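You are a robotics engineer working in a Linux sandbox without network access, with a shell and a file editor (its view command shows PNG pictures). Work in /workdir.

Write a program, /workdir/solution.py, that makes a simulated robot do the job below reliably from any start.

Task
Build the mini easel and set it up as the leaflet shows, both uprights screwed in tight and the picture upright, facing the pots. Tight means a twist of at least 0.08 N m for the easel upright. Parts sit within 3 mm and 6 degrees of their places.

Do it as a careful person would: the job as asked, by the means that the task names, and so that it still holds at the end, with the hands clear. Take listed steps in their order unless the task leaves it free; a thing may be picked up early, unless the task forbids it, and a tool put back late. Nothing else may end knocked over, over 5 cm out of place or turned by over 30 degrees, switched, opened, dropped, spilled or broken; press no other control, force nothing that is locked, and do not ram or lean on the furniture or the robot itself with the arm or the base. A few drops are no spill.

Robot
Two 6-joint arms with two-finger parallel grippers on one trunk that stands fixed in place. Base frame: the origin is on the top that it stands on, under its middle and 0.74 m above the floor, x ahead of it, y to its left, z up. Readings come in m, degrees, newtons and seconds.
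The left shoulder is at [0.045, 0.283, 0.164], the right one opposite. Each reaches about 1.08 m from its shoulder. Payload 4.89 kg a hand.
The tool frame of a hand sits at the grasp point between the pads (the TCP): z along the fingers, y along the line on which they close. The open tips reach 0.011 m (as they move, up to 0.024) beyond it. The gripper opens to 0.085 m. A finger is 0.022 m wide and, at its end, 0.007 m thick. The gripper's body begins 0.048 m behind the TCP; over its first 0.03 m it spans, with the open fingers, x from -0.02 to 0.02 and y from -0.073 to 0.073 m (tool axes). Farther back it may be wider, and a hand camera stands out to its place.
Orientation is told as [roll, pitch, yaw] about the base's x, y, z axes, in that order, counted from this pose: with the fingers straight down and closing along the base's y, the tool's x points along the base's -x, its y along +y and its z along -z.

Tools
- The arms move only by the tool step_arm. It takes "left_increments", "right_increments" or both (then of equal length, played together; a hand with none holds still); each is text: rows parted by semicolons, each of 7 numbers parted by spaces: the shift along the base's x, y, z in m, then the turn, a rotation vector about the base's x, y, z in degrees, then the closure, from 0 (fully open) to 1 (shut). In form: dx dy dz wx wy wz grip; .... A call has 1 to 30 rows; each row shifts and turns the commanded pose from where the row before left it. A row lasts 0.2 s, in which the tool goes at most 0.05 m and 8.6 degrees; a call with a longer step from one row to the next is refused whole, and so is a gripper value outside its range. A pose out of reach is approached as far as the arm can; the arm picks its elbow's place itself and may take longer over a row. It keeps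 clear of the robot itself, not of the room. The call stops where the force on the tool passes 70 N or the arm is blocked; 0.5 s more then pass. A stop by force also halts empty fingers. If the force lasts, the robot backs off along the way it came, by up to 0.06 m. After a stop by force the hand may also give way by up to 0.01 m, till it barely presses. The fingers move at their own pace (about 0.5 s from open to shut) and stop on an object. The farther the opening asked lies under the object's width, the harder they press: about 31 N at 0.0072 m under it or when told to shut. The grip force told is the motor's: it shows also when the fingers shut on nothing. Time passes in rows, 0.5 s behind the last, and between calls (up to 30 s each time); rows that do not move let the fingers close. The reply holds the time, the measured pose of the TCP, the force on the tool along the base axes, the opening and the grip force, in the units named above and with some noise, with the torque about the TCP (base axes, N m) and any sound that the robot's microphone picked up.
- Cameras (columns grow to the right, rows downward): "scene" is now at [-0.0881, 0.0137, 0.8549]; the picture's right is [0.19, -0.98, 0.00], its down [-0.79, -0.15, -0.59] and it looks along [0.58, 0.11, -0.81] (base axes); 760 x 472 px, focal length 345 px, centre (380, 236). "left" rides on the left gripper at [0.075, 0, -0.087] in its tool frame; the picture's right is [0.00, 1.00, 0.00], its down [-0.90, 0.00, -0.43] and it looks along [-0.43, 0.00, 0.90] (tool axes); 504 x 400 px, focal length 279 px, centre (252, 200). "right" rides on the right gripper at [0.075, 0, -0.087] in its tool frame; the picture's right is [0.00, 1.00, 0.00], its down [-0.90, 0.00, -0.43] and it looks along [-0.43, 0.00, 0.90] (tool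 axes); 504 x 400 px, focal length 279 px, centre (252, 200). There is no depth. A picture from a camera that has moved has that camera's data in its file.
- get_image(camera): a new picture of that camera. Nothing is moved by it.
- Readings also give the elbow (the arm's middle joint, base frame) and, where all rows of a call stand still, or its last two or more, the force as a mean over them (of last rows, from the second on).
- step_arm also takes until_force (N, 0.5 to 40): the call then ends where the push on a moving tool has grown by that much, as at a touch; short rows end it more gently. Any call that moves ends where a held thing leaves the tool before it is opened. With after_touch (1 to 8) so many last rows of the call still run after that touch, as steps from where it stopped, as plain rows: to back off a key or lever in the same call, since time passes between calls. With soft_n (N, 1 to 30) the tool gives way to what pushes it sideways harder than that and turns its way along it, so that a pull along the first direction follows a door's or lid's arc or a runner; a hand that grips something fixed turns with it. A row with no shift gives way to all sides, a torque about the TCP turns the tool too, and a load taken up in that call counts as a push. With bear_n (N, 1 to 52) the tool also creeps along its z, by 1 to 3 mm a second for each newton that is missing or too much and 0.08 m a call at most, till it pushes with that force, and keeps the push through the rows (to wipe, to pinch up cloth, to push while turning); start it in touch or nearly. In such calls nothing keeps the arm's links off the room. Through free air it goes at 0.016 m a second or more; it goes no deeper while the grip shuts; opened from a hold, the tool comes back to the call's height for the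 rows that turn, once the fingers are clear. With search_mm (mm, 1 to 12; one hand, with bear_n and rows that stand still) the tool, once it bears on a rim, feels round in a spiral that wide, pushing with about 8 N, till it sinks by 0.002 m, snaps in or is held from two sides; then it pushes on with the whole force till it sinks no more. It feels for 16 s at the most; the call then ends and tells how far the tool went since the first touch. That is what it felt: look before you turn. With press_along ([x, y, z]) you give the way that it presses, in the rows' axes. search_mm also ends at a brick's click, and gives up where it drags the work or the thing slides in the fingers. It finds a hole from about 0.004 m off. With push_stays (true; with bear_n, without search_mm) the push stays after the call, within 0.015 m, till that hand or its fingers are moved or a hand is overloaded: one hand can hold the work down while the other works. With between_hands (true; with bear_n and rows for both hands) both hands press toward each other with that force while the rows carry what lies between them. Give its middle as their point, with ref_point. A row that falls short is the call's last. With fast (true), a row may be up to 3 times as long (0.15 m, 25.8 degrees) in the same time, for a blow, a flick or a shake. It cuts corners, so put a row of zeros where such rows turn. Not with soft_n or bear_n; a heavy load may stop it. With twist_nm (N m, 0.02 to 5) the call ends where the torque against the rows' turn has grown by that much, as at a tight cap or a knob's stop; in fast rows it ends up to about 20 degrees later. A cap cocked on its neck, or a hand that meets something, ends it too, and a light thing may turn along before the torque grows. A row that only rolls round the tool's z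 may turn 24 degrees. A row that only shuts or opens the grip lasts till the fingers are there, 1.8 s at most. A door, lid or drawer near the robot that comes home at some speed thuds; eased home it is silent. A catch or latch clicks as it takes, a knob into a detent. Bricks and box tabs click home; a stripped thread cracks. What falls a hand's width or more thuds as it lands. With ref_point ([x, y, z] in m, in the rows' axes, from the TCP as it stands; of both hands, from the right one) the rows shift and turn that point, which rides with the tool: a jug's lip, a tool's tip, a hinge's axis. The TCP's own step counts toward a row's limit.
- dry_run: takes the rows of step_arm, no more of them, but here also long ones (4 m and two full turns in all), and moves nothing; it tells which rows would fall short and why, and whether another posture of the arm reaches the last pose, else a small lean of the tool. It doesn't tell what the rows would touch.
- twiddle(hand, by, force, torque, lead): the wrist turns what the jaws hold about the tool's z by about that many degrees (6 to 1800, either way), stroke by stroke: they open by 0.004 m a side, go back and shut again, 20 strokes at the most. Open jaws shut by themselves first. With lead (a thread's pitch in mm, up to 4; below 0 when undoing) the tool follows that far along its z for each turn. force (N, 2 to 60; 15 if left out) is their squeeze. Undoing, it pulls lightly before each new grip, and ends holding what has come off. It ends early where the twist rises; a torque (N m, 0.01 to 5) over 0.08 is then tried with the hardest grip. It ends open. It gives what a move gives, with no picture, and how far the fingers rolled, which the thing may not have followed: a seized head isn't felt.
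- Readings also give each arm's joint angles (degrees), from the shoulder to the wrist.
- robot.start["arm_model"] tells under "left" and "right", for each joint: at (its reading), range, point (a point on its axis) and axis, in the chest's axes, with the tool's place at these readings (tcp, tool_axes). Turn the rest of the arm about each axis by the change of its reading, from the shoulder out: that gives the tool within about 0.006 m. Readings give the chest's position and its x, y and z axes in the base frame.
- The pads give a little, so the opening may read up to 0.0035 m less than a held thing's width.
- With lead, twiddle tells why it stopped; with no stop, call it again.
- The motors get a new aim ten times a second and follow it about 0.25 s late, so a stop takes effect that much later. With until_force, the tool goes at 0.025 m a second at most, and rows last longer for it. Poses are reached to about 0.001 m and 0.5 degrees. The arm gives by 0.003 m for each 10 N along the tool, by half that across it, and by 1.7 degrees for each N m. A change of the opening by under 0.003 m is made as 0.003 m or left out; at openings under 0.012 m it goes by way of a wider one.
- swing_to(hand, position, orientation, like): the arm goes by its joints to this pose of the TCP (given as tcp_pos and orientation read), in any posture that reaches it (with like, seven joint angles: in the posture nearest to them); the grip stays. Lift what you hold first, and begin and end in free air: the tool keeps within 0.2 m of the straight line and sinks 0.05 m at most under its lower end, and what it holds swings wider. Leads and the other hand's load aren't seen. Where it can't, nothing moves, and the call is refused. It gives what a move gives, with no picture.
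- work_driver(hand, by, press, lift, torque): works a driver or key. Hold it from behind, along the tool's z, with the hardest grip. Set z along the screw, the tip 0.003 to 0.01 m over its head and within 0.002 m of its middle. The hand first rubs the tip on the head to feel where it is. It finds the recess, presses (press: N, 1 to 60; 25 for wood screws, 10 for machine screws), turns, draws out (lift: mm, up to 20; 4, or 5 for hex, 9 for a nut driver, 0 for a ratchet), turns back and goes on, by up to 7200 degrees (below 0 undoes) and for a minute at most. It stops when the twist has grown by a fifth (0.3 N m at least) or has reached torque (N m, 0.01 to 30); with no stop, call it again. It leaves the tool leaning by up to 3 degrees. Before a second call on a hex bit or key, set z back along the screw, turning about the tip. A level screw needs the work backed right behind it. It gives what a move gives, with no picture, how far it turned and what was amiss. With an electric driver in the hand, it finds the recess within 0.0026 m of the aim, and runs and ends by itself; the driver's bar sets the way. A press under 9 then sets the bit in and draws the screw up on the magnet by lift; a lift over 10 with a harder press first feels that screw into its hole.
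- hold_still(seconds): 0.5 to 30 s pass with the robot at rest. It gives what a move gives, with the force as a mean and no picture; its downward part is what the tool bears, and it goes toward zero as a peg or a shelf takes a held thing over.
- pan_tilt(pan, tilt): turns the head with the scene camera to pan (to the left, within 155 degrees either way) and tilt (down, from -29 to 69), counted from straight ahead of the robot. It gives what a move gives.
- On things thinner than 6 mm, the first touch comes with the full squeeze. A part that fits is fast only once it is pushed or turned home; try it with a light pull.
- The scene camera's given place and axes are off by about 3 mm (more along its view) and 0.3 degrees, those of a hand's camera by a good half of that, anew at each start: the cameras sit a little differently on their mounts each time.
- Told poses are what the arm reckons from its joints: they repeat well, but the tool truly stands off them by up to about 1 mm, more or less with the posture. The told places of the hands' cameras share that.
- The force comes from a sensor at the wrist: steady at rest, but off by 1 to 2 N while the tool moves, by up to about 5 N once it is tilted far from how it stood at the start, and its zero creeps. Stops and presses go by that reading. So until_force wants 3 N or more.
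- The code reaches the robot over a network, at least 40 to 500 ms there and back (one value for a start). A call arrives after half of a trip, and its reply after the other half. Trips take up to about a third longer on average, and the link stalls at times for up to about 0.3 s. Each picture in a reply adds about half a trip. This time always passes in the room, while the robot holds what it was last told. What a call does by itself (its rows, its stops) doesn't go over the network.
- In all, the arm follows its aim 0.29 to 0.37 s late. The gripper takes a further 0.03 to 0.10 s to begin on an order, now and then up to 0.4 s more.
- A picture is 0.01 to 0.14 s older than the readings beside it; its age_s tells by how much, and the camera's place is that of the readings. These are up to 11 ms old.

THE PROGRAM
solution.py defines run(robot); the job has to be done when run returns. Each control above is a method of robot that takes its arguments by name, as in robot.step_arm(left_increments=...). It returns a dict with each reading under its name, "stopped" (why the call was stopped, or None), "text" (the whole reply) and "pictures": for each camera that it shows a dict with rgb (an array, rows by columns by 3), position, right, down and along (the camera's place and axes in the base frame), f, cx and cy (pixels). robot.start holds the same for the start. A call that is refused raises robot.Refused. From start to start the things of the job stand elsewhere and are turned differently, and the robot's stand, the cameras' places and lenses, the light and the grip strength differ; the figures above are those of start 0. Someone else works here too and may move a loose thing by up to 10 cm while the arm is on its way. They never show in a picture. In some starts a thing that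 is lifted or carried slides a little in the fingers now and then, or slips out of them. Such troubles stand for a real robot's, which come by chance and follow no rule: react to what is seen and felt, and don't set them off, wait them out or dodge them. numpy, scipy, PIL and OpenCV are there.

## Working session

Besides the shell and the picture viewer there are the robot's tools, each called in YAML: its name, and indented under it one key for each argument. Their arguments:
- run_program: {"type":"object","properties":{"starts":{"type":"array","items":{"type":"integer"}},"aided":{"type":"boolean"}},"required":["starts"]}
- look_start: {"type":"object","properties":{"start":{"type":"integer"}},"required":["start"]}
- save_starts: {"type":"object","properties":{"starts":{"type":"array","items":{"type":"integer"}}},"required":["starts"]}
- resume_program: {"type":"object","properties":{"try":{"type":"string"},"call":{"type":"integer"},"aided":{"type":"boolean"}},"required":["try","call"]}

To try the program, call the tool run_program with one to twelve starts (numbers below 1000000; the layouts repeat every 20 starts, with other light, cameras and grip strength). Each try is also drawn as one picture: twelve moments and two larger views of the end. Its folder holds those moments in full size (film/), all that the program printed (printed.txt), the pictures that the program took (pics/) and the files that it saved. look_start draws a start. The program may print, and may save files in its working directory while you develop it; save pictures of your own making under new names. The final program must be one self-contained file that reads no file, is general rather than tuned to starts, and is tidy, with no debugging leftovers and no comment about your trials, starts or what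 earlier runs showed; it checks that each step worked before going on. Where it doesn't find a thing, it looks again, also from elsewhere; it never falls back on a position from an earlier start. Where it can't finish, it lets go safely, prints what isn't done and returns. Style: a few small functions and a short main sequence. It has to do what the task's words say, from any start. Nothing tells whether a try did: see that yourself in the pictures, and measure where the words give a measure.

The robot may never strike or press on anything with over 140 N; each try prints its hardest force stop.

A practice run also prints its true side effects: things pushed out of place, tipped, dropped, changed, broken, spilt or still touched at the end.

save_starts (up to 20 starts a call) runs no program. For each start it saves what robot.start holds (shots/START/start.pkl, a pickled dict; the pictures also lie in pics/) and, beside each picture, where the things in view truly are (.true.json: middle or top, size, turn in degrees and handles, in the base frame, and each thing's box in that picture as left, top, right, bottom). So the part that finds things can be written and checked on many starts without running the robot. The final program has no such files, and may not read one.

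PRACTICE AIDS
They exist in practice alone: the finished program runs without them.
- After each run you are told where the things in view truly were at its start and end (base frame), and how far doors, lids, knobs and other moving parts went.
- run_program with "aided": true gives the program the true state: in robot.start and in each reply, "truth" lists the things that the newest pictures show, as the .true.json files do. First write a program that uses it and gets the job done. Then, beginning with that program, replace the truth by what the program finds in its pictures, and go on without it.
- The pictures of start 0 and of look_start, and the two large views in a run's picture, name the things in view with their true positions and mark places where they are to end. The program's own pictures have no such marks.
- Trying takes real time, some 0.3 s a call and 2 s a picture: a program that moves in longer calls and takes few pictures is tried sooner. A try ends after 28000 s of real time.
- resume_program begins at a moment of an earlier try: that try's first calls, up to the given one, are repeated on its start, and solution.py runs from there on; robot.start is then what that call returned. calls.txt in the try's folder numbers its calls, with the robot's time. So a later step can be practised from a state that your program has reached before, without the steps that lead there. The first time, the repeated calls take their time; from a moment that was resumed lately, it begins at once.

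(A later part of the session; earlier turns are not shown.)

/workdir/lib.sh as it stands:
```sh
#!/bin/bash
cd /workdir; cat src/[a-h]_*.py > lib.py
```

```bash
cd /workdir; cat src/e_see.py src/f_bench.py
```

```text
# ---------------------------------------------------------------- seeing

# Colours as log(red / green) and log(blue / green) less the table's, and how far they scatter.
COLOURS = {'table': (0, 0, 0.06), 'wood': (0.19, -0.19, 0.11), 'green': (-0.43, 0, 0.2), 'white': (-0.1, 0.17, 0.1),
           'pink': (0.4, 0.35, 0.22), 'blue': (-0.7, 0.9, 0.55), 'steel': (-0.1, 0.2, 0.12)}
TABLE_GRID = shift(-100, -760, 0) @ np.diag([2.5, 2.5, 1, 1]), (340, 608)


# How far a thing may be off in shift and turn: flat on the table, level at any height, anyhow, in the fingers.
FLAT, LEVEL, LOOSE = (10, 10, 0.3, 0.05, 0.05, 10), (10, 10, 6, 0.05, 0.05, 10), (10, 10, 8, 15, 15, 15)
GRIPPED = (4, 0.5, 3, 0.3, 4, 0.3)


class View:
    """A picture, its camera, and the pixels that the robot itself leaves free."""

    def __init__(self, picture, arms, arm=None, tone=None):
        self.told, self.arm, self.rgb = camera_pose(picture), arm, np.asarray(picture['rgb'], np.float32)
        self.lens = np.array([[picture['f'], 0, picture['cx'] - 0.5], [0, picture['f'], picture['cy'] - 0.5], [0, 0, 1]])
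        logs = np.log(cv2.GaussianBlur(self.rgb, (0, 0), 0.7) + 4)
        self.chroma = logs[..., ::2] - logs[..., 1:2]
        self.free = np.ones(self.rgb.shape[:2], np.uint8)
        bodies = [apply(each.pose, solid.corners) for each in arms for solid in hand_at(each.pose, each.opening).solids]
        ball = 1.15 * np.vstack([apply(turn(axis, 90), circle(1, 12)) for axis in (X, Y, Z)])
        bodies += [centre + radius * ball for each in arms if each is not arm for centre, radius in zip(*each.balls(each.pose))]
        self.free = self.clear_of(bodies, 4)
        if tone is None:
            table = self.free > self.clear_of([list(product((320, 700), (-490, 490), [0]))])
            tone = np.median(self.chroma[table], axis=0)
        self.tone = tone

    @property
    def camera(self):
        return self.told @ self.arm.mount if self.arm else self.told

    def project(self, points):
        """Pixels and depths of points."""
        local = apply(inv(self.camera), points) @ self.lens.T
        return local[:, :2] / np.maximum(local[:, 2:], 1), local[:, 2]

    def clear_of(self, bodies, margin=0):
        """The free pixels that none of these convex bodies covers."""
        mask = np.zeros_like(self.free)
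        for corners in map(np.array, bodies):
            depth = self.project(corners)[1] - 15
            cuts = [corners[i] + (corners[j] - corners[i]) * depth[i] / (depth[i] - depth[j])
                    for i, j in product(np.flatnonzero(depth > 0), np.flatnonzero(depth <= 0))]
            corners = np.array([*corners[depth > 0], *cuts])
            if len(corners):
                cv2.fillConvexPoly(mask, cv2.convexHull(self.project(corners)[0].round().astype(np.int32)), 1)
        return self.free * (1 - cv2.dilate(mask, np.ones((2 * margin + 1,) * 2, np.uint8)))

    def without(self, things, margin=1):
        return self.clear_of([apply(thing.pose, solid.corners) for thing in things for solid in thing.solids], margin)

    def likeness(self, colour, chroma):
        *centre, scatter = COLOURS[colour]
        return 1 / (1 + (((chroma - self.tone - centre) / scatter) ** 2).sum(-1) ** 2)

    def from_above(self, image, height):
        """An image of this camera, laid on the level plane at that height."""
        frame = inv(self.camera) @ shift(z=height) @ TABLE_GRID[0]
        warp = self.lens @ frame[:3, [1, 0, 3]]
        rows, columns = TABLE_GRID[1]
        flat = cv2.warpPerspective(image.astype(np.float32), warp, (columns, rows), flags=cv2.WARP_INVERSE_MAP | 1)
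        return flat * (warp[2, 0] * np.arange(columns) + warp[2, 1] * np.arange(rows)[:, None] + warp[2, 2] > 0)


def outline(view, thing, things, gap=4):
    """Points on the thing's visible outline and hole rims.

    Each comes with its outward image direction, its colour, whether it is on a rim and whether its own colour lies behind it.
    """
    eye, found = view.camera[:3, 3], []
    loops = [(apply(thing.pose, solid.corners), solid, 1) for solid in thing.solids]
    for x, y, z, radius, facing in thing.holes:
        rim = apply(thing.pose, circle(radius) + (x, y, z))
        if facing * unit(eye - rim[0]) @ thing.pose[:3, 2] > 0.35:
            loops.append((rim, thing.solids[0], -1))
    for corners, solid, sign in loops:
        pixels, depth = view.project(corners)
        order = cv2.convexHull(pixels.astype(np.float32), returnPoints=False)[:, 0]
        a, b = order, np.roll(order, -1)
        lengths = norm(pixels[b] - pixels[a], axis=1) * (np.minimum(depth[a], depth[b]) > 10)
        ends = np.cumsum(lengths)
        at = np.arange(1, ends[-1], max(ends[-1] / 400, gap if sign > 0 else gap / 2))
        i = np.searchsorted(ends, at)
        share = (1 - (ends[i] - at) / lengths[i]) / depth[b[i]]
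        share = share / (share + (ends[i] - at) / lengths[i] / depth[a[i]])
        points = corners[a[i]] + share[:, None] * (corners[b[i]] - corners[a[i]])
        normals = sign * unit(pixels[b[i]] - pixels[a[i]])[:, ::-1] * (1, -1)
        spots = view.project(points)[0].round().astype(int)
        keep = ((spots > 3) & (spots < np.array(view.free.shape[::-1]) - 4)).all(1)
        keep[keep] = view.free[spots[keep, 1], spots[keep, 0]] > 0
        beside = points + np.c_[normals, np.zeros(len(normals))] @ view.camera[:3, :3].T * (0.6 if sign > 0 else 0)
        faint = np.zeros(len(points), bool)
        for other in things:
            for piece in other.solids:
                if piece is not solid or other is not thing:
                    keep &= ~piece.hides(other.pose, eye, beside)
                    if sign > 0 and piece.colour == solid.colour:
                        behind = piece.hides(other.pose, eye, eye + 10 * (beside - eye))
                        keep &= ~behind | (other is not thing)
                        faint |= behind
        found += [(points[i], normals[i], solid.colour, sign < 0, faint[i]) for i in np.flatnonzero(keep)]
    return [np.array(column) for column in zip(*found)]


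def find_edges(view, pixels, normals, colours, reach):
    """Along each normal, the offset of the likeliest border of that colour, and how clear it is."""
    offsets = np.arange(-reach - 3, reach + 3.1, 0.5)
    line = pixels[:, None] + offsets[:, None] * normals[:, None]
    sideways = normals[:, None, ::-1] * (1, -1)
    sample = lambda image, at: cv2.remap(image, at.astype(np.float32), None, cv2.INTER_LINEAR, borderMode=cv2.BORDER_REPLICATE)
    rgb = np.mean([sample(view.rgb, line + k * sideways) for k in (-1.2, 0, 1.2)], axis=0)
    opponent = rgb @ np.array([[2, -2, 0], [0, -2, 2], [0.33, 0.33, 0.33]]).T / (rgb.mean((1, 2), keepdims=True) + 30)
    slope = norm(opponent[:, 4:] - opponent[:, :-4], axis=-1)[:, 2:-2]
    chroma, like = sample(view.chroma, line), np.zeros(line.shape[:2])
    for colour in set(colours):
        like[colours == colour] = view.likeness(colour, chroma[colours == colour])
    inner, outer = like[:, :-8], like[:, 8:]
    clear = np.sqrt(slope) * (0.15 + inner) * (1 - 0.6 * outer) * (sample(view.free, line) > 0)[:, 4:-4]
    peaks = (slope[:, 1:-1] >= slope[:, 2:]) & (slope[:, 1:-1] > slope[:, :-2])
    offsets = offsets[5:-5]
    best = (clear[:, 1:-1] * peaks * np.exp(-0.5 * (offsets / reach) ** 2)).argmax(1)
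    rows = np.arange(len(best))
    before, peak, after = (slope[rows, best + k] for k in range(3))
    fine = 0.25 * (before - after) / np.minimum(before - 2 * peak + after, -1e-6)
    return offsets[best] + fine.clip(-0.3, 0.3), clear[rows, best + 1] * peaks[rows, best] * (peak > 0.05)


def fit(group, views, things, spread, reach=12, pivot=None, calibrate=False):
    """Moves a rigid group of things until its outline lies on the pictures' edges.

    spread: how far it may be off, in the pivot's frame; reach: how far, in mm, edges are sought at first;
    calibrate: also corrects the camera's mount.
    Returns the share of the outline that is confirmed, and that of the hole rims (2/3 if none is in view).
    """
    start, moved, arm = [thing.pose for thing in group], np.zeros(12), views[0].arm
    pivot = shift(*group[0].centre()) if pivot is None else pivot
    mount = as_step(arm.mount) if calibrate else np.zeros(6)
    stiffness = 1 / np.r_[spread, np.array([2, 2, 2, 0.2, 0.2, 0.2]) * (1 if calibrate else 1e-3)] ** 2
    near = [thing for thing in things if thing not in group and None not in thing.colours] + group
    for stage in (1, 0.7, 0.45, 0.3, 0.15, 0.05, 0):
        rows = []
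        for view, thing in product(views, group):
            seen = outline(view, thing, near)
            if seen:
                points, normals, colours, rims, faint = seen
                pixels, depth = view.project(points)
                scale = view.lens[0, 0] / depth
                offsets, clear = find_edges(view, pixels, normals, colours, round(2.5 + stage * reach * scale.mean()))
                local = np.c_[normals, -((pixels - view.lens[:2, 2]) * normals).sum(1) / view.lens[0, 0]] * scale[:, None]
                push, lever = local @ view.camera[:3, :3].T @ pivot[:3, :3], apply(inv(pivot), points) - moved[:3]
                own = np.cross(apply(inv(view.camera), points), local)
                slopes = np.c_[push, np.radians(np.cross(lever, push)), -local, -np.radians(own)]
                slack = 0.6 + (0.4 if view.arm else 4) * scale + 0.5 * stage * reach * scale
                rows.append((slopes, offsets, np.minimum(clear / 0.3, 1), slack, rims, faint))
        if not rows:
            return 0, 0
        slopes, misses, weights, slack, rims, faint = map(np.concatenate, zip(*rows))
        step = np.zeros(12)
        for width in (2, 1, 0.7, 0.5):
            trust = weights * (1 - 0.6 * faint) / (1 + ((misses - slopes @ step) / (width * slack)) ** 2) ** 2 / (2 * slack) ** 2
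            step = np.linalg.solve(slopes.T * trust @ slopes + np.diag(stiffness),
                                   slopes.T * trust @ misses - stiffness * (moved + np.r_[np.zeros(6), mount]))
        moved += step
        for thing, first in zip(group, start):
            thing.pose = pivot @ nudge(moved[:6]) @ inv(pivot) @ first
        if calibrate:
            arm.mount = nudge(mount + moved[6:])
    confirmed = (np.abs(misses - slopes @ step) < slack) & (weights > 0.25)
    return confirmed.sum() / max((confirmed | ~faint).sum(), 25), (confirmed[rims].sum() + 4) / (rims.sum() + 6)


def mark_seen(thing, views):
    """How plainly the pictures show a grey or blue spot where the thing has its mark (0.5 if they cannot tell)."""
    scores = []
    for view in views if thing.mark else ():
        point = apply(thing.pose, [thing.mark])
        pixel, depth = view.project(point)
        column, row = pixel[0].round().astype(int)
        size = int(5 * view.lens[0, 0] / max(depth[0], 50))
        patch = np.s_[max(row - size, 0):row + size + 1, max(column - size, 0):column + size + 1]
        if (size > 1 and min(row, column) > 0 and view.free[patch].sum() == (2 * size + 1) ** 2
                and not thing.solids[0].hides(thing.pose, view.camera[:3, 3], point)[0]):
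            red, chroma = view.rgb[patch][..., 0] + 4, view.chroma[patch] - view.tone
            warmth = red * (1 - 0.6 * np.exp(chroma[..., 1] - chroma[..., 0]))
            scores.append(np.clip(1 - warmth.min() / (0.4 * np.median(red)), 0, 1))
    return np.mean(scores) if scores else 0.5


def spot(thing, rest, views, things, edge):
    """Where on the table the pictures show the colour and the footprint of the thing, resting that way.

    Yields up to three poses, the likeliest first, each with its match (1 at best).
    """
    alike = [other for other in things if other.colours & (thing.colours | {'white'})]
    corners = apply(rest, thing.corners)
    low, high = apply(rest, thing.solids[0].corners)[:, 2].min(), apply(rest, thing.solids[0].corners)[:, 2].max()
    votes, seen = 0, 0
    for view in views:
        free = view.without(alike)
        vote = np.max([view.likeness(colour, view.chroma) for colour in thing.colours - {'steel'}], axis=0) * free
        for height in low + (high - low) * np.array([0.2, 0.55, 0.9]):
            votes, seen = votes + view.from_above(vote, height), seen + view.from_above(free, height)
    evidence, poses, matches = votes / np.maximum(seen, 2), [], []
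    first = int((edge - TABLE_GRID[0][1, 3]) / 2.5)
    evidence[:, :max(first, 0)] = evidence[:, first + 480:] = evidence[328:] = 0
    middle = (corners.min(0) + corners.max(0)) * (0.5, 0.5, 0)
    size = int(norm((corners - middle)[:, :2], axis=1).max() / 2.5) + 8
    standing = thing.solids[0].is_round and abs(rest[2, 2]) > 0.9
    for yaw in [0] if standing else np.arange(0, 180, min(10, 180 / size)):
        poses.append(turn(Z, yaw) @ shift(*-middle) @ rest)
        cells = (apply(poses[-1], thing.corners)[:, 1::-1] / 2.5 + size).round().astype(np.int32)
        inside = cv2.fillConvexPoly(np.zeros((2 * size + 1,) * 2, np.uint8), cv2.convexHull(cells), 1)
        around = cv2.dilate(inside, np.ones((13, 13), np.uint8)) - cv2.dilate(inside, np.ones((3, 3), np.uint8))
        matches.append(cv2.filter2D(evidence, -1, inside / inside.sum() - 0.6 * around / around.sum(), borderType=0))
    matches = np.array(matches)
    for _ in range(3):
        best, row, column = np.unravel_index(matches.argmax(), matches.shape)
        if matches[best, row, column] > 0.3:
            yield shift(*apply(TABLE_GRID[0], [(row, column, 0)])[0]) @ poses[best], matches[best, row, column]
        matches[:, max(row - 16, 0):row + 17, max(column - 16, 0):column + 17] = 0


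def refine(thing, views, things, spreads, reach):
    """Fits the thing either way round, freer only where that fits better. Returns its confirmed share and a score."""
    tries, first = [], thing.pose
    turns = [0] if thing.solids[0].is_round and abs(first[2, 2]) > 0.7 else [0, 180]
    for start in [thing.turned(turn(Z, yaw)) for yaw in turns]:
        for freedom, spread in enumerate(spreads):
            thing.pose = start
            if spread is not LOOSE:
                thing.pose = thing.levelled()
            support, rims = fit([thing], views, things, spread, reach)
            tries.append((support + rims / 2 + mark_seen(thing, views) - 0.06 * freedom, support, thing.pose))
    score, support, thing.pose = max(tries, key=lambda tried: tried[0])
    return support, score


def table_edge(view):
    """The y of the right edge of the table, which is 1200 mm long and lighter than the floor."""
    green, like = view.rgb[..., 1], view.likeness('table', view.chroma)
    light = green > 0.7 * np.median(view.from_above(green, 0)[170:310, 150:450])
    votes = view.from_above((light * (0.3 + (like > 0.1)) - 0.5) * view.free, 0)[10:320].sum(0)
    return apply(TABLE_GRID[0], [(0, np.convolve(votes, np.ones(480), 'valid').argmax(), 0)])[0, 1]


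# ---------------------------------------------------------------- finding things

class Bench:
    """The two arms, and all that is known of the table."""

    def __init__(self, robot):
        self.robot, self.arms = robot, (Arm(robot, 'left'), Arm(robot, 'right'))
        self.arms[0].other, self.arms[1].other = self.arms[::-1]
        self.parts, self.leaflet, self.fixtures = make_parts(), make_leaflet(), []
        self.base, self.seated, self.tones = self.parts['base'], [], {}

    def things(self, *but):
        return [thing for thing in (self.leaflet, *self.parts.values(), *self.fixtures)
                if thing.pose is not None and thing not in but]

    def loose(self):
        held = [arm.held for arm in self.arms]
        return [thing for thing in (self.leaflet, *self.parts.values()) if thing not in self.seated + held]

    def holder(self, part):
        return next((arm for arm in self.arms if arm.held is part), None)

    def on_table(self, points):
        return (points[..., 0].max(-1) < 690) & (np.abs(points[..., 1] - self.edge - 600).max(-1) < 570)

    def arm_for(self, thing):
        return self.arms[int(thing.centre()[1] < 0)]

    def picture(self, arm=None):
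        name = arm.name if arm else 'scene'
        view = View(self.robot.get_image(camera=name)['pictures'][name], self.arms, arm, self.tones.get(name))
        self.tones[name] = view.tone
        return view

    def go(self, arm, goals, margin=10, ghosts=()):
        """Takes the arm to the first of these poses that has room and a free way, and tells whether there was one.

        ghosts: things to come, for which the pose has to leave room too.
        """
        load = apply(arm.hold, arm.held.skin) if arm.held else None
        roomy = (goal for goal in goals if arm.room(goal, [*self.things(arm.held), *ghosts], load=load)[0] > margin)
        return any(arm.travel(goal, self.things()) for goal in islice(roomy, 6))

    def park(self, arm, ghosts=()):
        """Takes the arm to a high place on its own side, from where it overlooks that half of the table."""
        if np.allclose(arm.pose, arm.home, atol=0.05) and arm.room(arm.pose, [*self.things(arm.held), *ghosts])[0] > 10:
            return
        places = [*product((480, 430), (330, 260, 190)), *product((560, 640, 720), (330, 420, 240))]
        if self.go(arm, [viewpoint((x, arm.side * y, 0), 470, 0, 12) for x, y in places], 15, ghosts):
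            arm.home = arm.pose

    def reach(self, arm, goals, margin=10):
        """Like go, with the other arm out of the way first."""
        self.park(arm.other)
        if not self.go(arm, goals, margin):
            raise NoRoom('the %s arm has no free way' % arm.name)

    def reseat(self):
        for part in self.seated:
            part.pose = None if self.base.pose is None else self.place_of(part)

    def search(self, thing, views):
        """Finds a thing anywhere on the table or on the base, or leaves its pose None."""
        best, spreads, rests = (0, None), [FLAT], thing.rests
        if thing not in (self.base, self.leaflet):
            spreads, rests = [LEVEL, LOOSE], rests + [shift(z=BASE_TOP - 3) @ rest for rest in rests]
        for thing.pose, match in (found for rest in rests for found in spot(thing, rest, views, self.things(thing), self.edge)):
            support, score = refine(thing, views, self.things(), spreads, 12 + thing.radius / 20)
            if support > 0.6 and score + match > best[0]:
                best = score + match, thing.pose
            if support > 0.8 and match > 0.5:
                break
        thing.pose = best[1]

    def update(self, views, things):
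        """Forgets those of the things that are not where they were, and searches for all that are missing."""
        for thing in things:
            if thing.pose is not None and fit([thing], views, self.things(), FLAT, 4)[0] < 0.55:
                thing.pose = None
        self.reseat()
        for thing in things:
            if thing.pose is None:
                self.search(thing, views)
                self.reseat()

    def survey(self, *wanted):
        """Looks over the table, and from other places as long as something is missing."""
        for arm in self.arms:
            self.park(arm)
        views = [self.picture(arm) for arm in (*self.arms, None)]
        self.update(views, self.loose())
        for (x, y), arm in product([(500, 100), (320, 350), (560, 480), (640, 200)], self.arms):
            if any(thing.pose is None for thing in self.loose()):
                self.park(arm.other)
                if self.go(arm, [viewpoint((x, arm.side * y, 0), 440, yaw, 12) for yaw in (0, 60, -60, 120, -120)]):
                    views = views[-5:] + [self.picture(arm), self.picture()]
                    self.update(views, [thing for thing in self.loose() if thing.pose is None])
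        for thing in wanted:
            if thing.pose is None:
                raise Trouble('the %s is nowhere to be seen' % thing.name)

    def look(self, arm, thing, count):
        """Close pictures of a thing, from well apart directions."""
        centre, points, views = thing.centre(), apply(thing.pose, thing.skin[::5]), []
        tools = np.array([viewpoint(centre, distance + thing.radius, yaw, tilt)
                          for distance in (150, 230) for yaw in range(0, 360, 30) for tilt in (-15, 40)])
        room = arm.room(tools, self.things(), beside=arm.other.home)
        tools, room = tools[room > 20], room[room > 20]
        if not len(tools):
            raise NoRoom('the %s arm cannot get a view of the %s' % (arm.name, thing.name))
        rays = (tools @ arm.eye)[:, :3, 3] - centre
        worth = [arm.sight(tool, points, self.things(thing)) for tool in tools] - norm(rays, axis=1) / 400 + room / 80
        worth -= arm.doubts(tools)
        rolls = arm_balls(arm.side, tools)[2]
        for _ in range(count):
            effort = np.abs(rolls - arm_balls(arm.side, arm.pose[None])[2]) + angle(tools[:, :3, 2], arm.pose[:3, 2])
            self.reach(arm, tools[np.argsort(effort / 500 - worth)[:8]])
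            views.append(self.picture(arm))
            worth += np.minimum(angle(rays, views[-1].camera[:3, 3] - centre), 40) / 40
        return views

    def measure(self, part):
        """Measures a loose part from close by, and tells its ways of lying apart."""
        views, things, centre = self.look(self.arm_for(part), part, 3), self.things(), part.centre()
        starts = [part.pose] + [found for rest in part.rests for found, _ in spot(part, rest, views, self.things(part), self.edge)
                                if norm(apply(found, [part.middle])[0, :2] - centre[:2]) < 20 + part.radius / 2]
        tries = []
        for rank, part.pose in enumerate(starts):
            refine(part, views, things, [LEVEL, LOOSE], 8)
            support, score = refine(part, views, things, [LEVEL, LOOSE], 2)
            sunk = np.clip(-gaps(apply(part.pose, part.corners), 0, self.things(part)).min(), 1.5, 8)
            tries.append((score - sunk / 50 - 0.03 * bool(rank), support, part.pose))
        _, support, part.pose = max(tries, key=lambda tried: tried[0])
        if support < 0.62:
            part.pose = None
            raise Trouble('the %s is not where it was' % part.name)
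        part.pose = shift(z=max(0, -apply(part.pose, part.corners)[:, 2].min())) @ part.pose

    def find_again(self, part, arm, spread):
        """A last look at a part, from where the arm is."""
        view = self.picture(arm)
        for reach in (5, 2):
            support = fit([part], [view], self.things(), spread, reach)[0]
        if support < 0.6:
            raise Trouble('the %s has moved' % part.name)

    def measure_easel(self, views):
        group = [self.base] + [part for part in self.seated if 'upright' in part.name]
        for reach in (6, 2):
            support = fit(group, views, self.things(*[arm.held for arm in self.arms]), FLAT, reach)[0]
            self.reseat()
        if support < 0.55:
            raise Trouble('the easel is not where it was')

    def measure_hold(self, arm, again=False):
        """Measures how the held thing sits in the fingers. Returns the picture, with that thing masked out."""
        view, thing, pivot = self.picture(arm), arm.held, arm.pose @ shift(z=10)
        best = fit([thing], [view], self.things(), np.array(GRIPPED) / 8, 2, pivot)[0] if again else 0, thing.pose
        for swing, sag in product((0, 9, -9, 18, -18), np.arange(0, thing.radius / 4, 8)):
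            if best[0] < 0.92:
                thing.pose = pivot @ shift(*-sag * pivot[2, :3] * (1, 0, 1)) @ turn(Y, swing) @ shift(z=-10) @ arm.hold
                for reach in (6, 2):
                    support = fit([thing], [view], self.things(), GRIPPED, reach, pivot)[0]
                best = max(best, (support - (sag + abs(swing)) / 400, thing.pose), key=lambda tried: tried[0])
        if best[0] < 0.55:
            raise BadHold('the %s has moved in the fingers' % thing.name)
        thing.pose, arm.hold = best[1], inv(arm.pose) @ best[1]
        view.free = view.without([thing], 4)
        return view

    def place_of(self, part):
        return self.base.pose @ shift(*STEPS[part.name][0])

    def confirm(self, part, arm):
        """Looks whether the part sits in its place, and counts it as built in if so."""
        for count in (2, 3):
            part.pose = self.place_of(part)
            views = self.look(arm, part, count)
            self.measure_easel(views)
            part.pose = self.place_of(part)
            for reach in (6, 2):
                support = fit([part], views, self.things(), (4, 4, 4, 1, 1, 1), reach)[0]
            if support < 0.72:
                part.pose = None
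            elif norm(between(self.place_of(part), part.pose)[:3]) < 2.5:
                self.seated.append(part)
                self.reseat()
                return True
        return False

    def calibrate(self, arm):
        """Corrects the camera's mount by pictures of the base from three sides."""
        views = []
        for yaw in (90, -90, 170 * arm.side):
            self.reach(arm, [viewpoint(self.base.centre(), distance, yaw + off) for off in (0, 25, -25) for distance in (280, 340)])
            views.append(self.picture(arm))
        refine(self.base, views, self.things(), [FLAT], 8)
        if fit([self.base], views, self.things(), FLAT, 4, calibrate=True)[0] < 0.7:
            arm.mount = SAME
            raise Trouble('the base is not where it was')

    def take_stock(self):
        """The first look: the leaflet and the table's edge, then all the parts and their boards."""
        view = self.picture()
        self.edge = table_edge(view)
        self.fixtures = make_room(self.edge)
        self.update([view], [self.leaflet, self.base, self.parts['canvas']])
        self.survey(self.leaflet, self.base)
        for name, board in make_boards().items():
            if self.parts[name].pose is not None:
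                marker = self.parts[name].pose
                self.fixtures.append(board.at(shift(*marker[:2, 3]) @ turn(Z, heading(marker))))
```

```bash
cd /workdir; cat src/g_handle.py src/h_main.py src/x_debug.py src/y_drop.py
```

```text
# ---------------------------------------------------------------- handling things

LIFT, HOVER, UNFIT = 70 * Z, 28, -50


def ease(bench, arm, part, tools, way, opening, beside=None):
    """For each tool pose, how well the arm can come in from that far along the way (-inf where it cannot)."""
    if not len(tools):
        return np.zeros(0)
    steps = np.array([shift(*way * share) for share in np.linspace(0, 1, int(norm(way) / 30) + 2)])
    beside = arm.other.home if beside is None else beside
    room = arm.room(steps[:, None] @ tools, bench.things(part), opening, beside=beside, snug=True)
    room = room.reshape(len(steps), -1).min(0)
    strain = 0.04 * angle(tools[:, :3, 2], -Z) + 0.01 * np.abs(arm_balls(arm.side, tools)[2])
    return np.where(room > 0, np.minimum(room, 18) - strain - 12 * arm.doubts(tools), -np.inf)


def placings(bench, arm, part, hold, width):
    """The tool poses that put the part, held so, in its place from above, and how well each goes (-inf if not at all)."""
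    tools = bench.place_of(part) @ part.twins @ inv(hold)
    tools = tools[tools[:, 2, 2] < -0.25]
    return tools, ease(bench, arm, part, tools, (STEPS[part.name][1] + HOVER) * Z, width + 14)


def holds(bench, part):
    """Each arm with each grasp and its width, and how well the part can be built in so (below UNFIT if not at all)."""
    return [(arm, tool, width, placings(bench, arm, part, inv(tool), width)[1].max(initial=3 * UNFIT) - rank / 2)
            for arm, (rank, (tool, width)) in product(bench.arms, enumerate(part.grasps))]


def picks(bench, part, where, choices):
    """The ways to take the part from that pose, the best first, as (score, arm, grasp, width, opening)."""
    found = []
    for (arm, tool, width, placing), spare in product(choices, (18, 10)):
        grasps = (part.twins @ tool)[(where @ part.twins @ tool)[:, 2, 2] < -0.25]
        scores = ease(bench, arm, part, where @ grasps, LIFT, width + spare)
        if scores.max(initial=-np.inf) > -np.inf:
            score = placing + scores.max() + spare / 2 + arm.side * np.clip(where[1, 3] / 50, -4, 4)
            found.append((score, arm, grasps[scores.argmax()], width, width + spare))
    return sorted(found, key=lambda pick: -pick[0])


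def meetings(bench, giver, part, hold, opening, choices):
    """Yields tool poses that offer the part so that the other hand gets a grasp fit to build it in, with that grasp and its width."""
    taker, options = giver.other, []
    for (arm, tool, width, placing), twin in product(choices, part.twins[::max(1, len(part.twins) // 8)]):
        grip, hand = hold @ twin @ tool, hand_balls(round(width + 20))
        points = apply(grip @ np.array([SAME, shift(z=-30)]), hand[:, :3])
        if arm is taker and placing > UNFIT and gaps(points, hand[:, 3], [hand_at(SAME, opening + 24)], table=False).min() > 6:
            options.append((placing, axes(Z - grip[:3, 2] + grip[:3, 3] / 1000, -Z - grip[:3, 2] + X / 20), tool, width))
    places = product((0, 35, -35), (0, 30, -30), (580, 520, 640), (80, 0))
    for (pitch, yaw, x, y), (_, frame, tool, width) in product(places, sorted(options, key=lambda option: -option[0])[:12]):
        offer = shift(x, giver.side * y, 370) @ turn(Z, yaw) @ turn(Y, pitch) @ axes(-giver.side * Y, Z) @ inv(frame)
        if giver.room(offer, bench.things(part), opening, apply(hold, part.skin), taker.home)[0] > 15:
            tools = offer @ hold @ part.twins @ tool
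            room = taker.room(tools[:, None] @ np.array([SAME, shift(z=-60)]), bench.things(part), width + 20, beside=offer)
            room = room.reshape(-1, 2).min(1)
            scores = np.where(room > 6, np.minimum(room, 18) - 0.01 * np.abs(arm_balls(taker.side, tools)[2]), -np.inf)
            if scores.max() > -np.inf:
                yield offer, part.twins[scores.argmax()] @ tool, width


def close_in(arm, thing, tool, width, way):
    """From the start of the way in: feels its way to the thing and grips it."""
    start, goal = arm.pose, thing.pose @ tool
    near = shift(*unit(way) * 12) @ goal
    arm.line(shift(*way * 0.7) @ goal)
    arm.play(np.concatenate([glide(arm.pose, near), glide(near, goal, pace=3)]), until_force=7)
    if norm(arm.pose[:3, 3] - goal[:3, 3]) < 4 and arm.take(thing, width):
        return
    arm.fingers(width + 18)
    arm.line(start, 15)
    raise Trouble('the fingers missed the %s' % thing.name)


def dislodge(bench, part):
    """With shut fingers, pushes a part that cannot be gripped where it lies toward free room."""
    points, centre, options = apply(part.pose, part.skin), part.centre() * (1, 1, 0), []
    for arm, way, level in product(bench.arms, circle(1, 12), np.arange(4, points[:, 2].max() - 3, 4)):
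        touched = points[(points[:, 2] > level) & (np.abs((points - centre) @ np.cross(Z, way)) < 15)]
        room = gaps(points + 40 * way, 0, bench.things(part), table=False)
        if len(touched) and room.min() > -3 and bench.on_table(points + 40 * way):
            start = centre + way * (((touched - centre) @ way).min() - 22) + (level + finger_tip(0)) * Z
            tools = np.array([axes(-Z, facing, start) for facing in (way, -way)])
            scores = np.minimum(*[ease(bench, arm, part, tools, path, 0) for path in (LIFT, 62 * way)])
            if scores.max() > -np.inf:
                options.append((room.mean() + (scores.max() - level) / 4, arm, tools[scores.argmax()], way))
    for _, arm, tool, way in sorted(options, key=lambda option: -option[0])[:6]:
        arm.width = 0
        bench.park(arm.other)
        if bench.go(arm, [shift(*LIFT) @ tool], 0):
            if not arm.line(tool, 5, until_force=7):
                arm.line(shift(*62 * way) @ tool, 5, until_force=10)
            arm.line(shift(*LIFT - 6 * way) @ arm.pose, 15)
            part.pose = None
            return


def fetch(bench, part):
    """Measures a loose part, or a like one that is better placed, and picks it up."""
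    if part.pose is None:
        bench.survey(part)
    choices = holds(bench, part)
    alike = [other for other in bench.loose() if other.solids is part.solids and other.pose is not None]
    if len(alike) > 1:
        best = max(alike, key=lambda other: max([pick[0] for pick in picks(bench, other, other.pose, choices)], default=-np.inf))
        part.pose, best.pose = best.pose, part.pose
    bench.measure(part)
    ways = picks(bench, part, part.pose, choices)
    leading = (way for way in ways if way[0] > UNFIT or next(meetings(bench, way[1], part, inv(way[2]), way[3], choices), None))
    for _, arm, tool, width, arm.width in chain(leading, ways[:8]):
        bench.park(arm.other)
        if bench.go(arm, [shift(*LIFT) @ part.pose @ tool], 0):
            bench.find_again(part, arm, FLAT)
            close_in(arm, part, tool, width, LIFT)
            arm.line(shift(*LIFT) @ arm.pose, 15)
            return
    dislodge(bench, part)
    raise NoRoom('no grasp of the %s has room' % part.name)


def hand_over(bench, giver, part):
    """Passes the part to the other hand, which takes it so that it can be built in."""
    taker = giver.other
    for offer, tool, width in islice(meetings(bench, giver, part, giver.hold, giver.opening, holds(bench, part)), 6):
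        bench.park(taker)
        if not bench.go(giver, [offer]):
            continue
        bench.measure_hold(giver)
        way, taker.width = -60 * (part.pose @ tool)[:3, 2], width + 20
        if bench.go(taker, [shift(*way) @ part.pose @ tool], 4):
            bench.find_again(part, taker, (3, 3, 3, 0.3, 0.3, 0.3))
            close_in(taker, part, tool, width, way)
            giver.release(24)
            giver.line(giver.pose @ shift(z=-70), 20)
            return
    raise BadHold('the %s cannot be built in as it is held' % part.name)


def aims(bench, arm, part, guess):
    """Brings the held part over its place. Yields the tool pose that should put it home, then others, each after a new look."""
    height, seat = STEPS[part.name][1], inv(bench.base.pose) @ guess @ arm.hold

    def home():
        return bench.base.pose @ seat @ inv(arm.hold)

    def blur(tool):
        """How badly the base shows from there, and how much of the part has the base behind it."""
        base, eye = bench.base, (tool @ arm.eye)[:3, 3]
        behind = base.solids[0].hides(base.pose, eye, eye + 10 * (apply(tool @ arm.hold, part.skin) - eye))
        top = apply(base.pose, base.skin[base.skin[:, 2] == BASE_TOP][::4] + Z)
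        return round(behind.mean() - arm.sight(tool, top, bench.things()), 1)

    aside = [shift(*step + (height + rise) * Z) @ home() for rise in (50, 120) for step in (*circle(110, 8), *circle(170, 8))]
    bench.reach(arm, sorted(aside, key=blur))
    first = bench.measure_hold(arm)
    bench.measure_easel([first])
    bench.reach(arm, [shift(z=height + HOVER) @ home()], 0)
    for offset in [0 * X, 0 * X, *circle(1.5, 6)]:
        bench.measure_easel([first, bench.measure_hold(arm, again=True)])
        yield shift(*offset) @ home()
        arm.line(shift(z=height + HOVER + home()[2, 3] - arm.pose[2, 3]) @ arm.pose, 15)
    raise BadHold('the %s does not go home' % part.name)


def lower(arm, home, height):
    """Lowers the held part until it meets something, gently at both ends. Returns how far it is from home."""
    for level, pace in ((height - 10, 3), (8, 20), (-3, 2)):
        if level < arm.pose[2, 3] - home[2, 3] - 3 and arm.line(shift(z=level) @ home, pace, until_force=8):
            break
    return arm.pose[2, 3] - home[2, 3]


def build_in(bench, arm, part):
    """Puts the held part in its place and lets go."""
    height = STEPS[part.name][1]
    tools, scores = placings(bench, arm, part, arm.hold, arm.opening)
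    for home in aims(bench, arm, part, tools[scores.argmax()]):
        try:
            if not arm.settle(shift(z=height + 6) @ home) or lower(arm, home, height) > 4.5:
                continue
        except Slipped:
            print('the %s slipped over its place' % part.name)
        arm.held = None
        arm.fingers(arm.grip_width + 14)
        arm.line(shift(z=height + 40) @ home, 20)
        return


def touch(arm, home):
    """Sets the stud down from over this pose, and returns the height at which the tool comes to rest."""
    arm.settle(shift(z=STUD_LENGTH + 4) @ home)
    arm.line(home, 1.5, until_force=4)
    arm.play([arm.pose] * 4, bear_n=4)
    return arm.pose[2, 3]


def screw_in(bench, arm, rod):
    """Feels for the socket, where the stud sinks deeper than on the wood beside it, and screws the rod in until it is tight."""
    tools, scores = placings(bench, arm, rod, arm.hold, 16)
    miss = np.abs(arm_balls(arm.side, tools)[2] + 120) + 360 * (scores == -np.inf)
    for home in aims(bench, arm, rod, tools[miss.argmin()]):
        surface = touch(arm, shift(*-10 * bench.base.pose[:3, 1]) @ home)
        arm.line(shift(z=9) @ arm.pose, 10)
        if touch(arm, home) < surface - 0.8:
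            break
    arm.held = None
    arm.play([arm.pose @ turn(Z, 8 * row) for row in range(1, 31)], bear_n=4)
    arm.width = 30
    for _ in range(3):
        reply = arm.call('twiddle', hand=arm.name, by=1080, lead=PITCH, torque=0.12)
        tight = 'twist' in str(reply['stopped'])
        if tight:
            break
    else:
        arm.take(rod, 16)
    arm.line(shift(z=60) @ arm.pose, 15)
    if not tight:
        raise Trouble('the %s does not get tight' % rod.name)


def install(bench, part):
    """One step of the leaflet, from wherever the part is now."""
    if not bench.holder(part):
        maybe_home = part.pose is None or norm(between(bench.place_of(part), part.pose)[:3]) < 10
        if maybe_home and bench.confirm(part, bench.arm_for(bench.base)):
            return
        fetch(bench, part)
    arm = bench.holder(part)
    if placings(bench, arm, part, arm.hold, arm.opening)[1].max(initial=-np.inf) == -np.inf:
        hand_over(bench, arm, part)
        arm = arm.other
    (screw_in if 'upright' in part.name else build_in)(bench, arm, part)
    if not bench.confirm(part, arm):
        raise Trouble('the %s is not in its place' % part.name)


def free_places(bench, part):
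    """Poses in which the part could rest on the bare table, from the middle outward."""
    spots = [np.array([x, y, 0]) for x in range(360, 660, 35) for y in np.arange(80, 1130, 35) + bench.edge]
    for rest, place in product(part.rests, sorted(spots, key=lambda spot: norm(spot - (550, part.centre()[1] / 2, 0)))):
        middle = apply(rest, [part.middle])[0] * (1, 1, 0) + apply(rest, part.corners)[:, 2].min() * Z
        yaws = [0] if len(part.twins) > 2 and rest[2, 2] > 0.9 else range(0, 360, 30)
        poses = np.array([shift(*place) @ turn(Z, yaw) @ shift(*-middle) @ rest for yaw in yaws])
        points = apply(poses, part.skin)
        yield from poses[bench.on_table(points) & (gaps(points, 0, bench.things(part), table=False).min(1) > 15)]


def set_down(bench, arm):
    """Stands what the arm holds on a free spot, if possible on one from where it can be taken and built in."""
    part, options = arm.held, []
    choices = [choice for choice in holds(bench, part) if choice[3] > UNFIT]
    for place in free_places(bench, part):
        tools = place @ part.twins @ inv(arm.hold)
        tools = tools[tools[:, 2, 2] < -0.3]
        scores = ease(bench, arm, part, tools, LIFT, arm.opening + 14)
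        if scores.max(initial=0) > 0:
            later = [pick[0] for pick in picks(bench, part, place, choices)]
            options.append((min(scores.max(), 8) + max(later, default=UNFIT) - len(options) / 3, tools[scores.argmax()]))
            if len(options) > (8 if later else 60):
                break
    bench.reach(arm, [shift(*LIFT) @ tool for _, tool in sorted(options, key=lambda option: -option[0])], 0)
    lower(arm, shift(*-LIFT) @ arm.pose, 15)
    arm.release()
    arm.line(shift(*LIFT) @ arm.pose, 20)


def grip_leaflet(bench, goal):
    """Takes the leaflet by its upper edge, so that the arm has room all the way to the goal. Returns the arm."""
    leaflet, options = bench.leaflet, []
    stations = glide(leaflet.pose, goal, pace=30)
    ghosts = [leaflet.at(frame) for frame in (leaflet.pose, stations[len(stations) // 2], goal)]
    for arm, (tool, width) in product(bench.arms, leaflet.grasps):
        way = -60 * (leaflet.pose @ tool)[:3, 2]
        scores = [ease(bench, arm, leaflet, (frame @ tool)[None], way, 40)[0] for frame in (leaflet.pose, goal)]
        scores += [3 * gaps(*arm_balls(arm.side, (ghost.pose @ tool)[None])[:2], [ghost]).min() for ghost in ghosts]
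        if min(scores) > 0:
            options.append((min(scores) - abs(tool[0, 3]) / 50, arm, tool, width, way))
    for _, arm, tool, width, way in sorted(options, key=lambda option: -option[0]):
        arm.width = 40
        bench.park(arm.other, ghosts)
        if bench.go(arm, [shift(*way) @ leaflet.pose @ tool], 0):
            close_in(arm, leaflet, tool, width, way)
            return arm
    raise NoRoom('the leaflet cannot be taken hold of')


def slide_leaflet(bench, goal):
    """Slides the leaflet's stand over the table to the goal."""
    leaflet = bench.leaflet
    bench.survey(leaflet)
    arm = grip_leaflet(bench, goal)
    try:
        arm.line(goal @ inv(arm.hold), 10)
    finally:
        arm.release(36)
        arm.line(arm.pose @ shift(z=-60), 15)
    bench.park(arm)
    bench.update([bench.picture()], [leaflet])
    if leaflet.pose is None or norm(between(leaflet.pose, goal) * (1, 1, 0, 0, 0, 2)) > 25:
        raise Trouble('the leaflet is not where it should be')


# ---------------------------------------------------------------- the job

def persist(bench, step, *arguments, tries=10):
    """Does a step, and after a mishap takes a new look at the table and tries again."""
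    trouble = None
    for attempt in range(tries):
        try:
            if trouble:
                bench.survey(bench.base)
                if isinstance(trouble, BadHold) or attempt % 3 == 0:
                    empty_hands(bench)
            return step(*arguments)
        except Trouble as mishap:
            trouble = mishap
            print('%s: %s' % (step.__name__, trouble))
            for arm in bench.arms:
                if arm.pose is not arm.home and not isinstance(trouble, Slipped):
                    arm.mishaps.append(arm.pose)
    raise trouble


def empty_hands(bench):
    for arm in bench.arms:
        if arm.held:
            set_down(bench, arm)


def cramped(bench):
    """Whether the leaflet keeps an arm from reaching out over its side of the table."""
    return any(arm.room(shift(520, arm.side * 450, 100) @ DOWN, [bench.leaflet])[0] < 0 for arm in bench.arms)


def build(bench):
    """Follows the leaflet, which is slid out of the arms' way meanwhile if need be."""
    leaflet_place, moved = bench.leaflet.pose, cramped(bench)
    if moved:
        persist(bench, slide_leaflet, bench, shift(max(leaflet_place[0, 3], 200)) @ turn(Z, 90))
    try:
        for arm in bench.arms:
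            persist(bench, bench.calibrate, arm)
        for name in STEPS:
            persist(bench, install, bench, bench.parts[name])
    finally:
        persist(bench, empty_hands, bench)
        if moved:
            persist(bench, slide_leaflet, bench, leaflet_place)
        for arm in bench.arms:
            persist(bench, bench.park, arm)


def run(robot):
    bench = Bench(robot)
    try:
        for arm in bench.arms:
            arm.unfold()
        persist(bench, bench.take_stock)
        build(bench)
        print('The easel is built.')
    except Trouble as trouble:
        missing = [name for name in STEPS if bench.parts[name] not in bench.seated]
        print('Gave up, because %s. Not in place: %s.' % (trouble, ', '.join(missing) or 'the leaflet or the hands'))


# ================================================================ development wrapper
import pickle, sys, time, traceback
_log = open('log.txt', 'w'); _events = []; _state = {'n': 0, 't': 0, 'truth': [], 'bench': None}
np.set_printoptions(precision=1, suppress=True, linewidth=200)
def _say(*a): _log.write('%3d %6.1f ' % (_state['n'], _state['t']) + ' '.join(map(str, a)) + '\n'); _log.flush()
def _show(T): return 'None' if T is None else '(%.1f %.1f %.1f) y%.1f l%.1f' % (*T[:3, 3], heading(T), angle(T[:3, 2], Z))
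class _Robot:
    def __init__(s, r): s.r, s.start, s.Refused = r, r.start, r.Refused
    def __getattr__(s, name):
        def call(**k):
            _state['n'] += 1
            try: rep = getattr(s.r, name)(**k)
            except s.Refused as e: _say('REFUSED', name, e); raise
            _state['t'] = rep.get('time', _state['t'])
            if name == 'get_image': _state['truth'] = rep.get('truth') or []; _say('pic', k['camera']); return rep
            a = k.get('hand') or ('left' if 'left_increments' in k else 'right' if 'right_increments' in k else None)
            extra = [l for l in rep['text'].split('\n') if not l.startswith(('time', 'left_', 'right_', 'chest', 'head pan', 'left joints', 'right joints'))]
            f = sys._getframe(1); chain = []
            while f and len(chain) < 7: chain.append(f.f_code.co_name); f = f.f_back
            who = '<'.join(c for c in chain if c not in ('call', 'play', 'persist', 'run', '_run', 'install', 'go', 'wrapped', 'travel', 'reach'))[:34]
            extra = [l for l in extra if not l.startswith('stopped in row')] + (['STOP ' + rep['stopped'][:60]] if rep.get('stopped') else [])
            for h in ([a] if a else ['left', 'right']):
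                _say(name[:4], h[0], who, len(k.get(h + '_increments', '').split(';')), {q: v for q, v in k.items() if 'incr' not in q and q != 'hand'} or '',
                     1000 * np.array(rep[h + '_tcp_pos']), np.array(rep[h + '_orientation']), 'F', np.array(rep[h + '_wrist_force']), 'op %.1f' % (1000 * rep[h + '_opening']), ' | '.join(extra).replace('; the commanded pose is now the measured one', '')[:200])
            return rep
        return call
def _snapshot():
    b = _state['bench']
    return {t.name + ('' if t.name != 'board' else str(i)): t.pose for i, t in enumerate(b.things())}
_fit = fit
def fit(group, views, things, spread, reach=12, pivot=None, calibrate=False):
    before = group[0].pose
    r = _fit(group, views, things, spread, reach, pivot, calibrate)
    t = group[0]; key = {'canvas': 'posy'}.get(t.name, t.name.split()[0])
    near = [1000 * np.array(u['centre']) for u in _state['truth'] if key in u['name'] and 'board' not in u['name']]
    err = min((t.centre() - c for c in near), key=norm) if near else ''
    who = sys._getframe(1).f_code.co_name
    if who != 'refine': _say('  fit', who, t.name, [v.key for v in views], '%.2f %.2f' % r, _show(t.pose), 'moved', between(before, t.pose), 'err', err, as_step(views[0].arm.mount) if calibrate else '')
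    _events.append(dict(n=_state['n'], who=who, name=t.name, views=[v.key for v in views], before=before, after=t.pose, r=r, poses=_snapshot(), mounts=[a.mount for a in _state['bench'].arms], spread=spread, reach=reach, pivot=pivot))
    return r
_refine = refine
def refine(thing, views, things, spreads, reach):
    r = _refine(thing, views, things, spreads, reach); key = {'canvas': 'posy'}.get(thing.name, thing.name.split()[0])
    near = [1000 * np.array(u['centre']) for u in _state['truth'] if key in u['name'] and 'board' not in u['name']]
    _say('  refine', thing.name, [v.key for v in views], '%.2f %.2f' % r, _show(thing.pose), 'mark %.2f' % mark_seen(thing, views), 'err', min((thing.centre() - c for c in near), key=norm) if near else '')
    _events.append(dict(n=_state['n'], who='refined', name=thing.name, views=[v.key for v in views], after=thing.pose, r=r, poses=_snapshot(), mounts=[a.mount for a in _state['bench'].arms]))
    return r
_spot = spot
def spot(thing, rest, *a):
    for r in _spot(thing, rest, *a): _say('  spot', thing.name, '%.2f' % r[1], _show(r[0])); yield r
_picture = Bench.picture; _views = {}
def _pic(self, arm=None):
    _state['bench'] = self
    v = _picture(self, arm); v.key = '%03d_%s' % (_state['n'], arm.name if arm else 'scene')
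    _views[v.key] = dict(tools=[a.pose for a in self.arms], openings=[a.opening for a in self.arms], tone=v.tone, held=[a.held and a.held.name for a in self.arms], poses=_snapshot())
    return v
Bench.picture = _pic
_init = Trouble.__init__
def _trouble(self, *a): _say('TROUBLE', *a); _init(self, *a)
Trouble.__init__ = _trouble
_run = run
def run(robot):
    t0 = time.process_time()
    try: _run(_Robot(robot))
    except Exception: traceback.print_exc(file=_log); _log.flush(); print('CRASH', traceback.format_exc()[-300:])
    pickle.dump((_events, _views), open('events.pkl', 'wb'))
    print('calls', _state['n'], 'time', _state['t'], 'cpu %.0f' % (time.process_time() - t0))

# ---- practice: forced drops
DROP = {'collar': 0.4, 'ledge': 0.6, 'clamp': 0.6, 'crest': 0.6, 'beaker': 0.6, 'tub': 0.6, 'upright': 0.08, 'canvas': 0.0}
_rng = None; _dropped = set(); _play = Arm.play
def _dropping(self, poses, **guards):
    global _rng
    if _rng is None: _rng = np.random.default_rng(int(1e4 * self.robot.start['right_tcp_pos'][2] + 1e4 * self.robot.start['left_tcp_pos'][0]) + SEED)
    names = []; f = sys._getframe(1)
    while f: names.append(f.f_code.co_name); f = f.f_back
    if self.held and 'travel' in names and 'aims' in names and self.held.name not in _dropped and len(poses) > 5:
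        _dropped.add(self.held.name)
        if _rng.random() < DROP[self.held.name.split()[0]]:
            k = int(len(poses) * _rng.uniform(0.25, 1)); _play(self, poses[:k]); _say('DROPPING', self.held.name, _show(self.held.pose))
            self.width = min(85, self.opening + 30); _play(self, [self.pose]); self.width = 0
            return _play(self, [self.pose])
    return _play(self, poses, **guards)
Arm.play = _dropping
SEED = 0
```

```bash
cd /workdir; cat lg.sh; cat mk.sh; cat st.py | head -60; ls runs | tail -30; grep -n TROUBLE runs/027_start58/log.txt | head -40
```

```text
#!/bin/bash
# lg.sh run start [from [to]]
f=$(printf "/workdir/runs/%03d_start%s/log.txt" $1 $2)
awk -v a=${3:-0} -v b=${4:-99999} '($1+0>=a && $1+0<=b) || !($1 ~ /^[0-9]+$/)' $f | grep -v -e ' spot ' -e 'fit update' -e ' pic ' | sed -e 's/  */ /g' -e 's/\[ /[/g' | cut -c1-${W:-200}
#!/bin/bash
cd /workdir; ./lib.sh; if [ "$1" = final ]; then cp lib.py solution.py; else cat lib.py src/x_debug.py $1 > solution.py; fi; python -m py_compile solution.py
"""a Bench in the state of a logged event"""
from ov import *
import mock
def state(run,n=None):
    r=rundir(run); ev,views=pickle.load(open(r+'/events.pkl','rb'))
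    e=[e for e in ev if n is None or e['n']<=n][-1]
    b=Bench(mock.Mock(int(run.split('.')[1])%20)); P=e['poses']
    for k,t in b.parts.items(): t.pose=P.get(k)
    b.leaflet.pose=P['leaflet']; b.edge=P['bar'][1,3]; b.fixtures=make_room(b.edge)
    for t,k in zip(make_boards().values(),[k for k in P if 'board' in k]): t.pose=P[k]; b.fixtures.append(t)
    for a in b.arms: a.pose=a.home=viewpoint((480,a.side*330,0),470,0,12)
    return b,r,views,e
def why(bench,arm,part,tool,way,opening):
    steps=np.array([shift(*way*s) for s in np.linspace(0,1,int(norm(way)/30)+2)]); tools=steps@tool
    r={t.name:arm.room(tools,[t],opening,beside=shift(0,-arm.side*900,600)@DOWN,snug=True).min() for t in bench.things(part)}
    r['none']=arm.room(tools,[],opening,beside=arm.other.home,snug=True).min()-0.01
    k=sorted(r,key=r.get)[:2]; return ' '.join('%s %.0f'%(a,r[a]) for a in k)
def explain(bench,part):
    print(part.name,show(part.pose))
    for arm in bench.arms:
        for tool,width in part.grasps:
            pk=part.pose@part.twins@tool
            rp=[arm.room(np.array([shift(*LIFT*s) for s in np.linspace(0,1,4)])@t,bench.things(part),width+10,beside=arm.other.home,snug=True).min() for t in pk]
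            print(arm.name,'tilt %.0f'%angle(tool[:3,2],-Z),'| pick',why(bench,arm,part,pk[np.argmax(rp)],LIFT,width+10))
021_start25
021_start26
021_start27
021_start28
021_start34
022_start34
023_start40
023_start41
023_start42
023_start43
023_start44
023_start45
023_start46
023_start47
023_start48
023_start49
023_start50
023_start51
025_start40
026_start40
027_start40
027_start46
027_start52
027_start53
027_start54
027_start55
027_start56
027_start57
027_start58
027_start59
233:102  329.4 TROUBLE the upright 2 slipped out of the fingers
273:116  368.6 TROUBLE no grasp of the upright 2 has room
307:126  386.2 TROUBLE no grasp of the upright 2 has room
340:136  407.5 TROUBLE no grasp of the upright 2 has room
373:146  431.6 TROUBLE no grasp of the upright 2 has room
406:156  453.9 TROUBLE no grasp of the upright 2 has room
440:167  481.0 TROUBLE no grasp of the upright 2 has room
473:177  504.5 TROUBLE no grasp of the upright 2 has room
506:187  523.9 TROUBLE no grasp of the upright 2 has room
539:197  545.5 TROUBLE no grasp of the upright 2 has room
```

```bash
cd /workdir; cat ov.py; cat mk2.sh; wc mock.py
```

```text
"""ov.py run:n[:name] ...  overlays of the last fit made at call n"""
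import sys
from dv2 import *
def world(poses):
    P=make_parts(); P['leaflet']=make_leaflet()
    for k,t in P.items(): t.pose=poses.get(k)
    return P
def rundir(r): return r if '/' in r else glob.glob('runs/%03d_start%s'%(int(r.split('.')[0]),r.split('.')[1]))[0]
def view_of(r,key,views,mounts,cover=False):
    d=views[key]; arms=[FakeArm('left'),FakeArm('right')]
    for a,t,o,m in zip(arms,d['tools'],d['openings'],mounts): a.pose,a.opening,a.mount=t,o,m
    arm={'left':arms[0],'right':arms[1]}.get(key.split('_')[1])
    files=[f for f in sorted(glob.glob(r+'/pics/*.png'),key=lambda f:int(f.split('/')[-1].split('_')[0])) if not f.split('/')[-1].startswith('000_')]
    files=files[len(files)-len(views):]; f=files[list(views).index(key)]; assert f.endswith(key.split('_')[1]+'.png'),(f,key)
    v=View(pic(f),arms,arm,d['tone']); v.key=r.split('start')[1]+' '+key; v.info=d; return v
def crop(view,things,th,size=300):
    px=view.project(apply(th.pose,th.corners))[0].clip(0,view.free.shape[::-1]); c=(px.min(0)+px.max(0))/2; h=(px.max(0)-px.min(0)).max()/2+25
    sc=max(1,min(8,round(size/h)))
    im=draw(view,things,sc,True,True,[th]); im=np.pad(im,((1500,1500),(1500,1500),(0,0))); x,y=(c*sc+1500).astype(int); k=int(h*sc)
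    im=cv2.resize(im[y-k:y+k,x-k:x+k],(2*size,2*size),interpolation=cv2.INTER_AREA); cv2.putText(im,view.key+' '+th.name,(5,18),0,0.6,(0,255,255),1); return im
if __name__=='__main__':
    L=[]; zoom='-z' in sys.argv; every='-a' in sys.argv
    for a in [a for a in sys.argv[1:] if a[0]!='-']:
        r,n,*name=a.split(':'); r=rundir(r); ev,views=pickle.load(open(r+'/events.pkl','rb'))
        es=[e for e in ev if e['n']==int(n) and (not name or name[0] in e['name'])]
        e=es[-1] if es else dict(views=[k for k in views if int(k.split('_')[0])==int(n)],name=None,mounts=[SAME,SAME])
        P=world(e['poses'] if es else views[e['views'][0]]['poses'])
        for k in e['views'][-3:]:
            v=view_of(r,k,views,e['mounts']); T=list(P.values())
            L.append(crop(v,T,P[e['name']],250) if zoom else draw(v,T,1.5 if 'scene' not in k else 1,True,True,None if every or not es else [P[e['name']]]))
    grid(L,min(len(L),3 if zoom else 2))
#!/bin/bash
# mock on the given layouts (default all), two at a time
cd /workdir; ./lib.sh; L=${@:-$(seq 0 19)}; rm -f view/m_*.txt
echo $L | tr ' ' '\n' | OMP_NUM_THREADS=1 OPENBLAS_NUM_THREADS=1 xargs -P2 -I{} sh -c 'python3 mock.py $MOCK {} > view/m_{}.txt 2>&1'
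for n in $L; do uniq -c view/m_$n.txt | sed 's/^ *1 //' | cut -c1-220; done
  57  230 3207 mock.py
```

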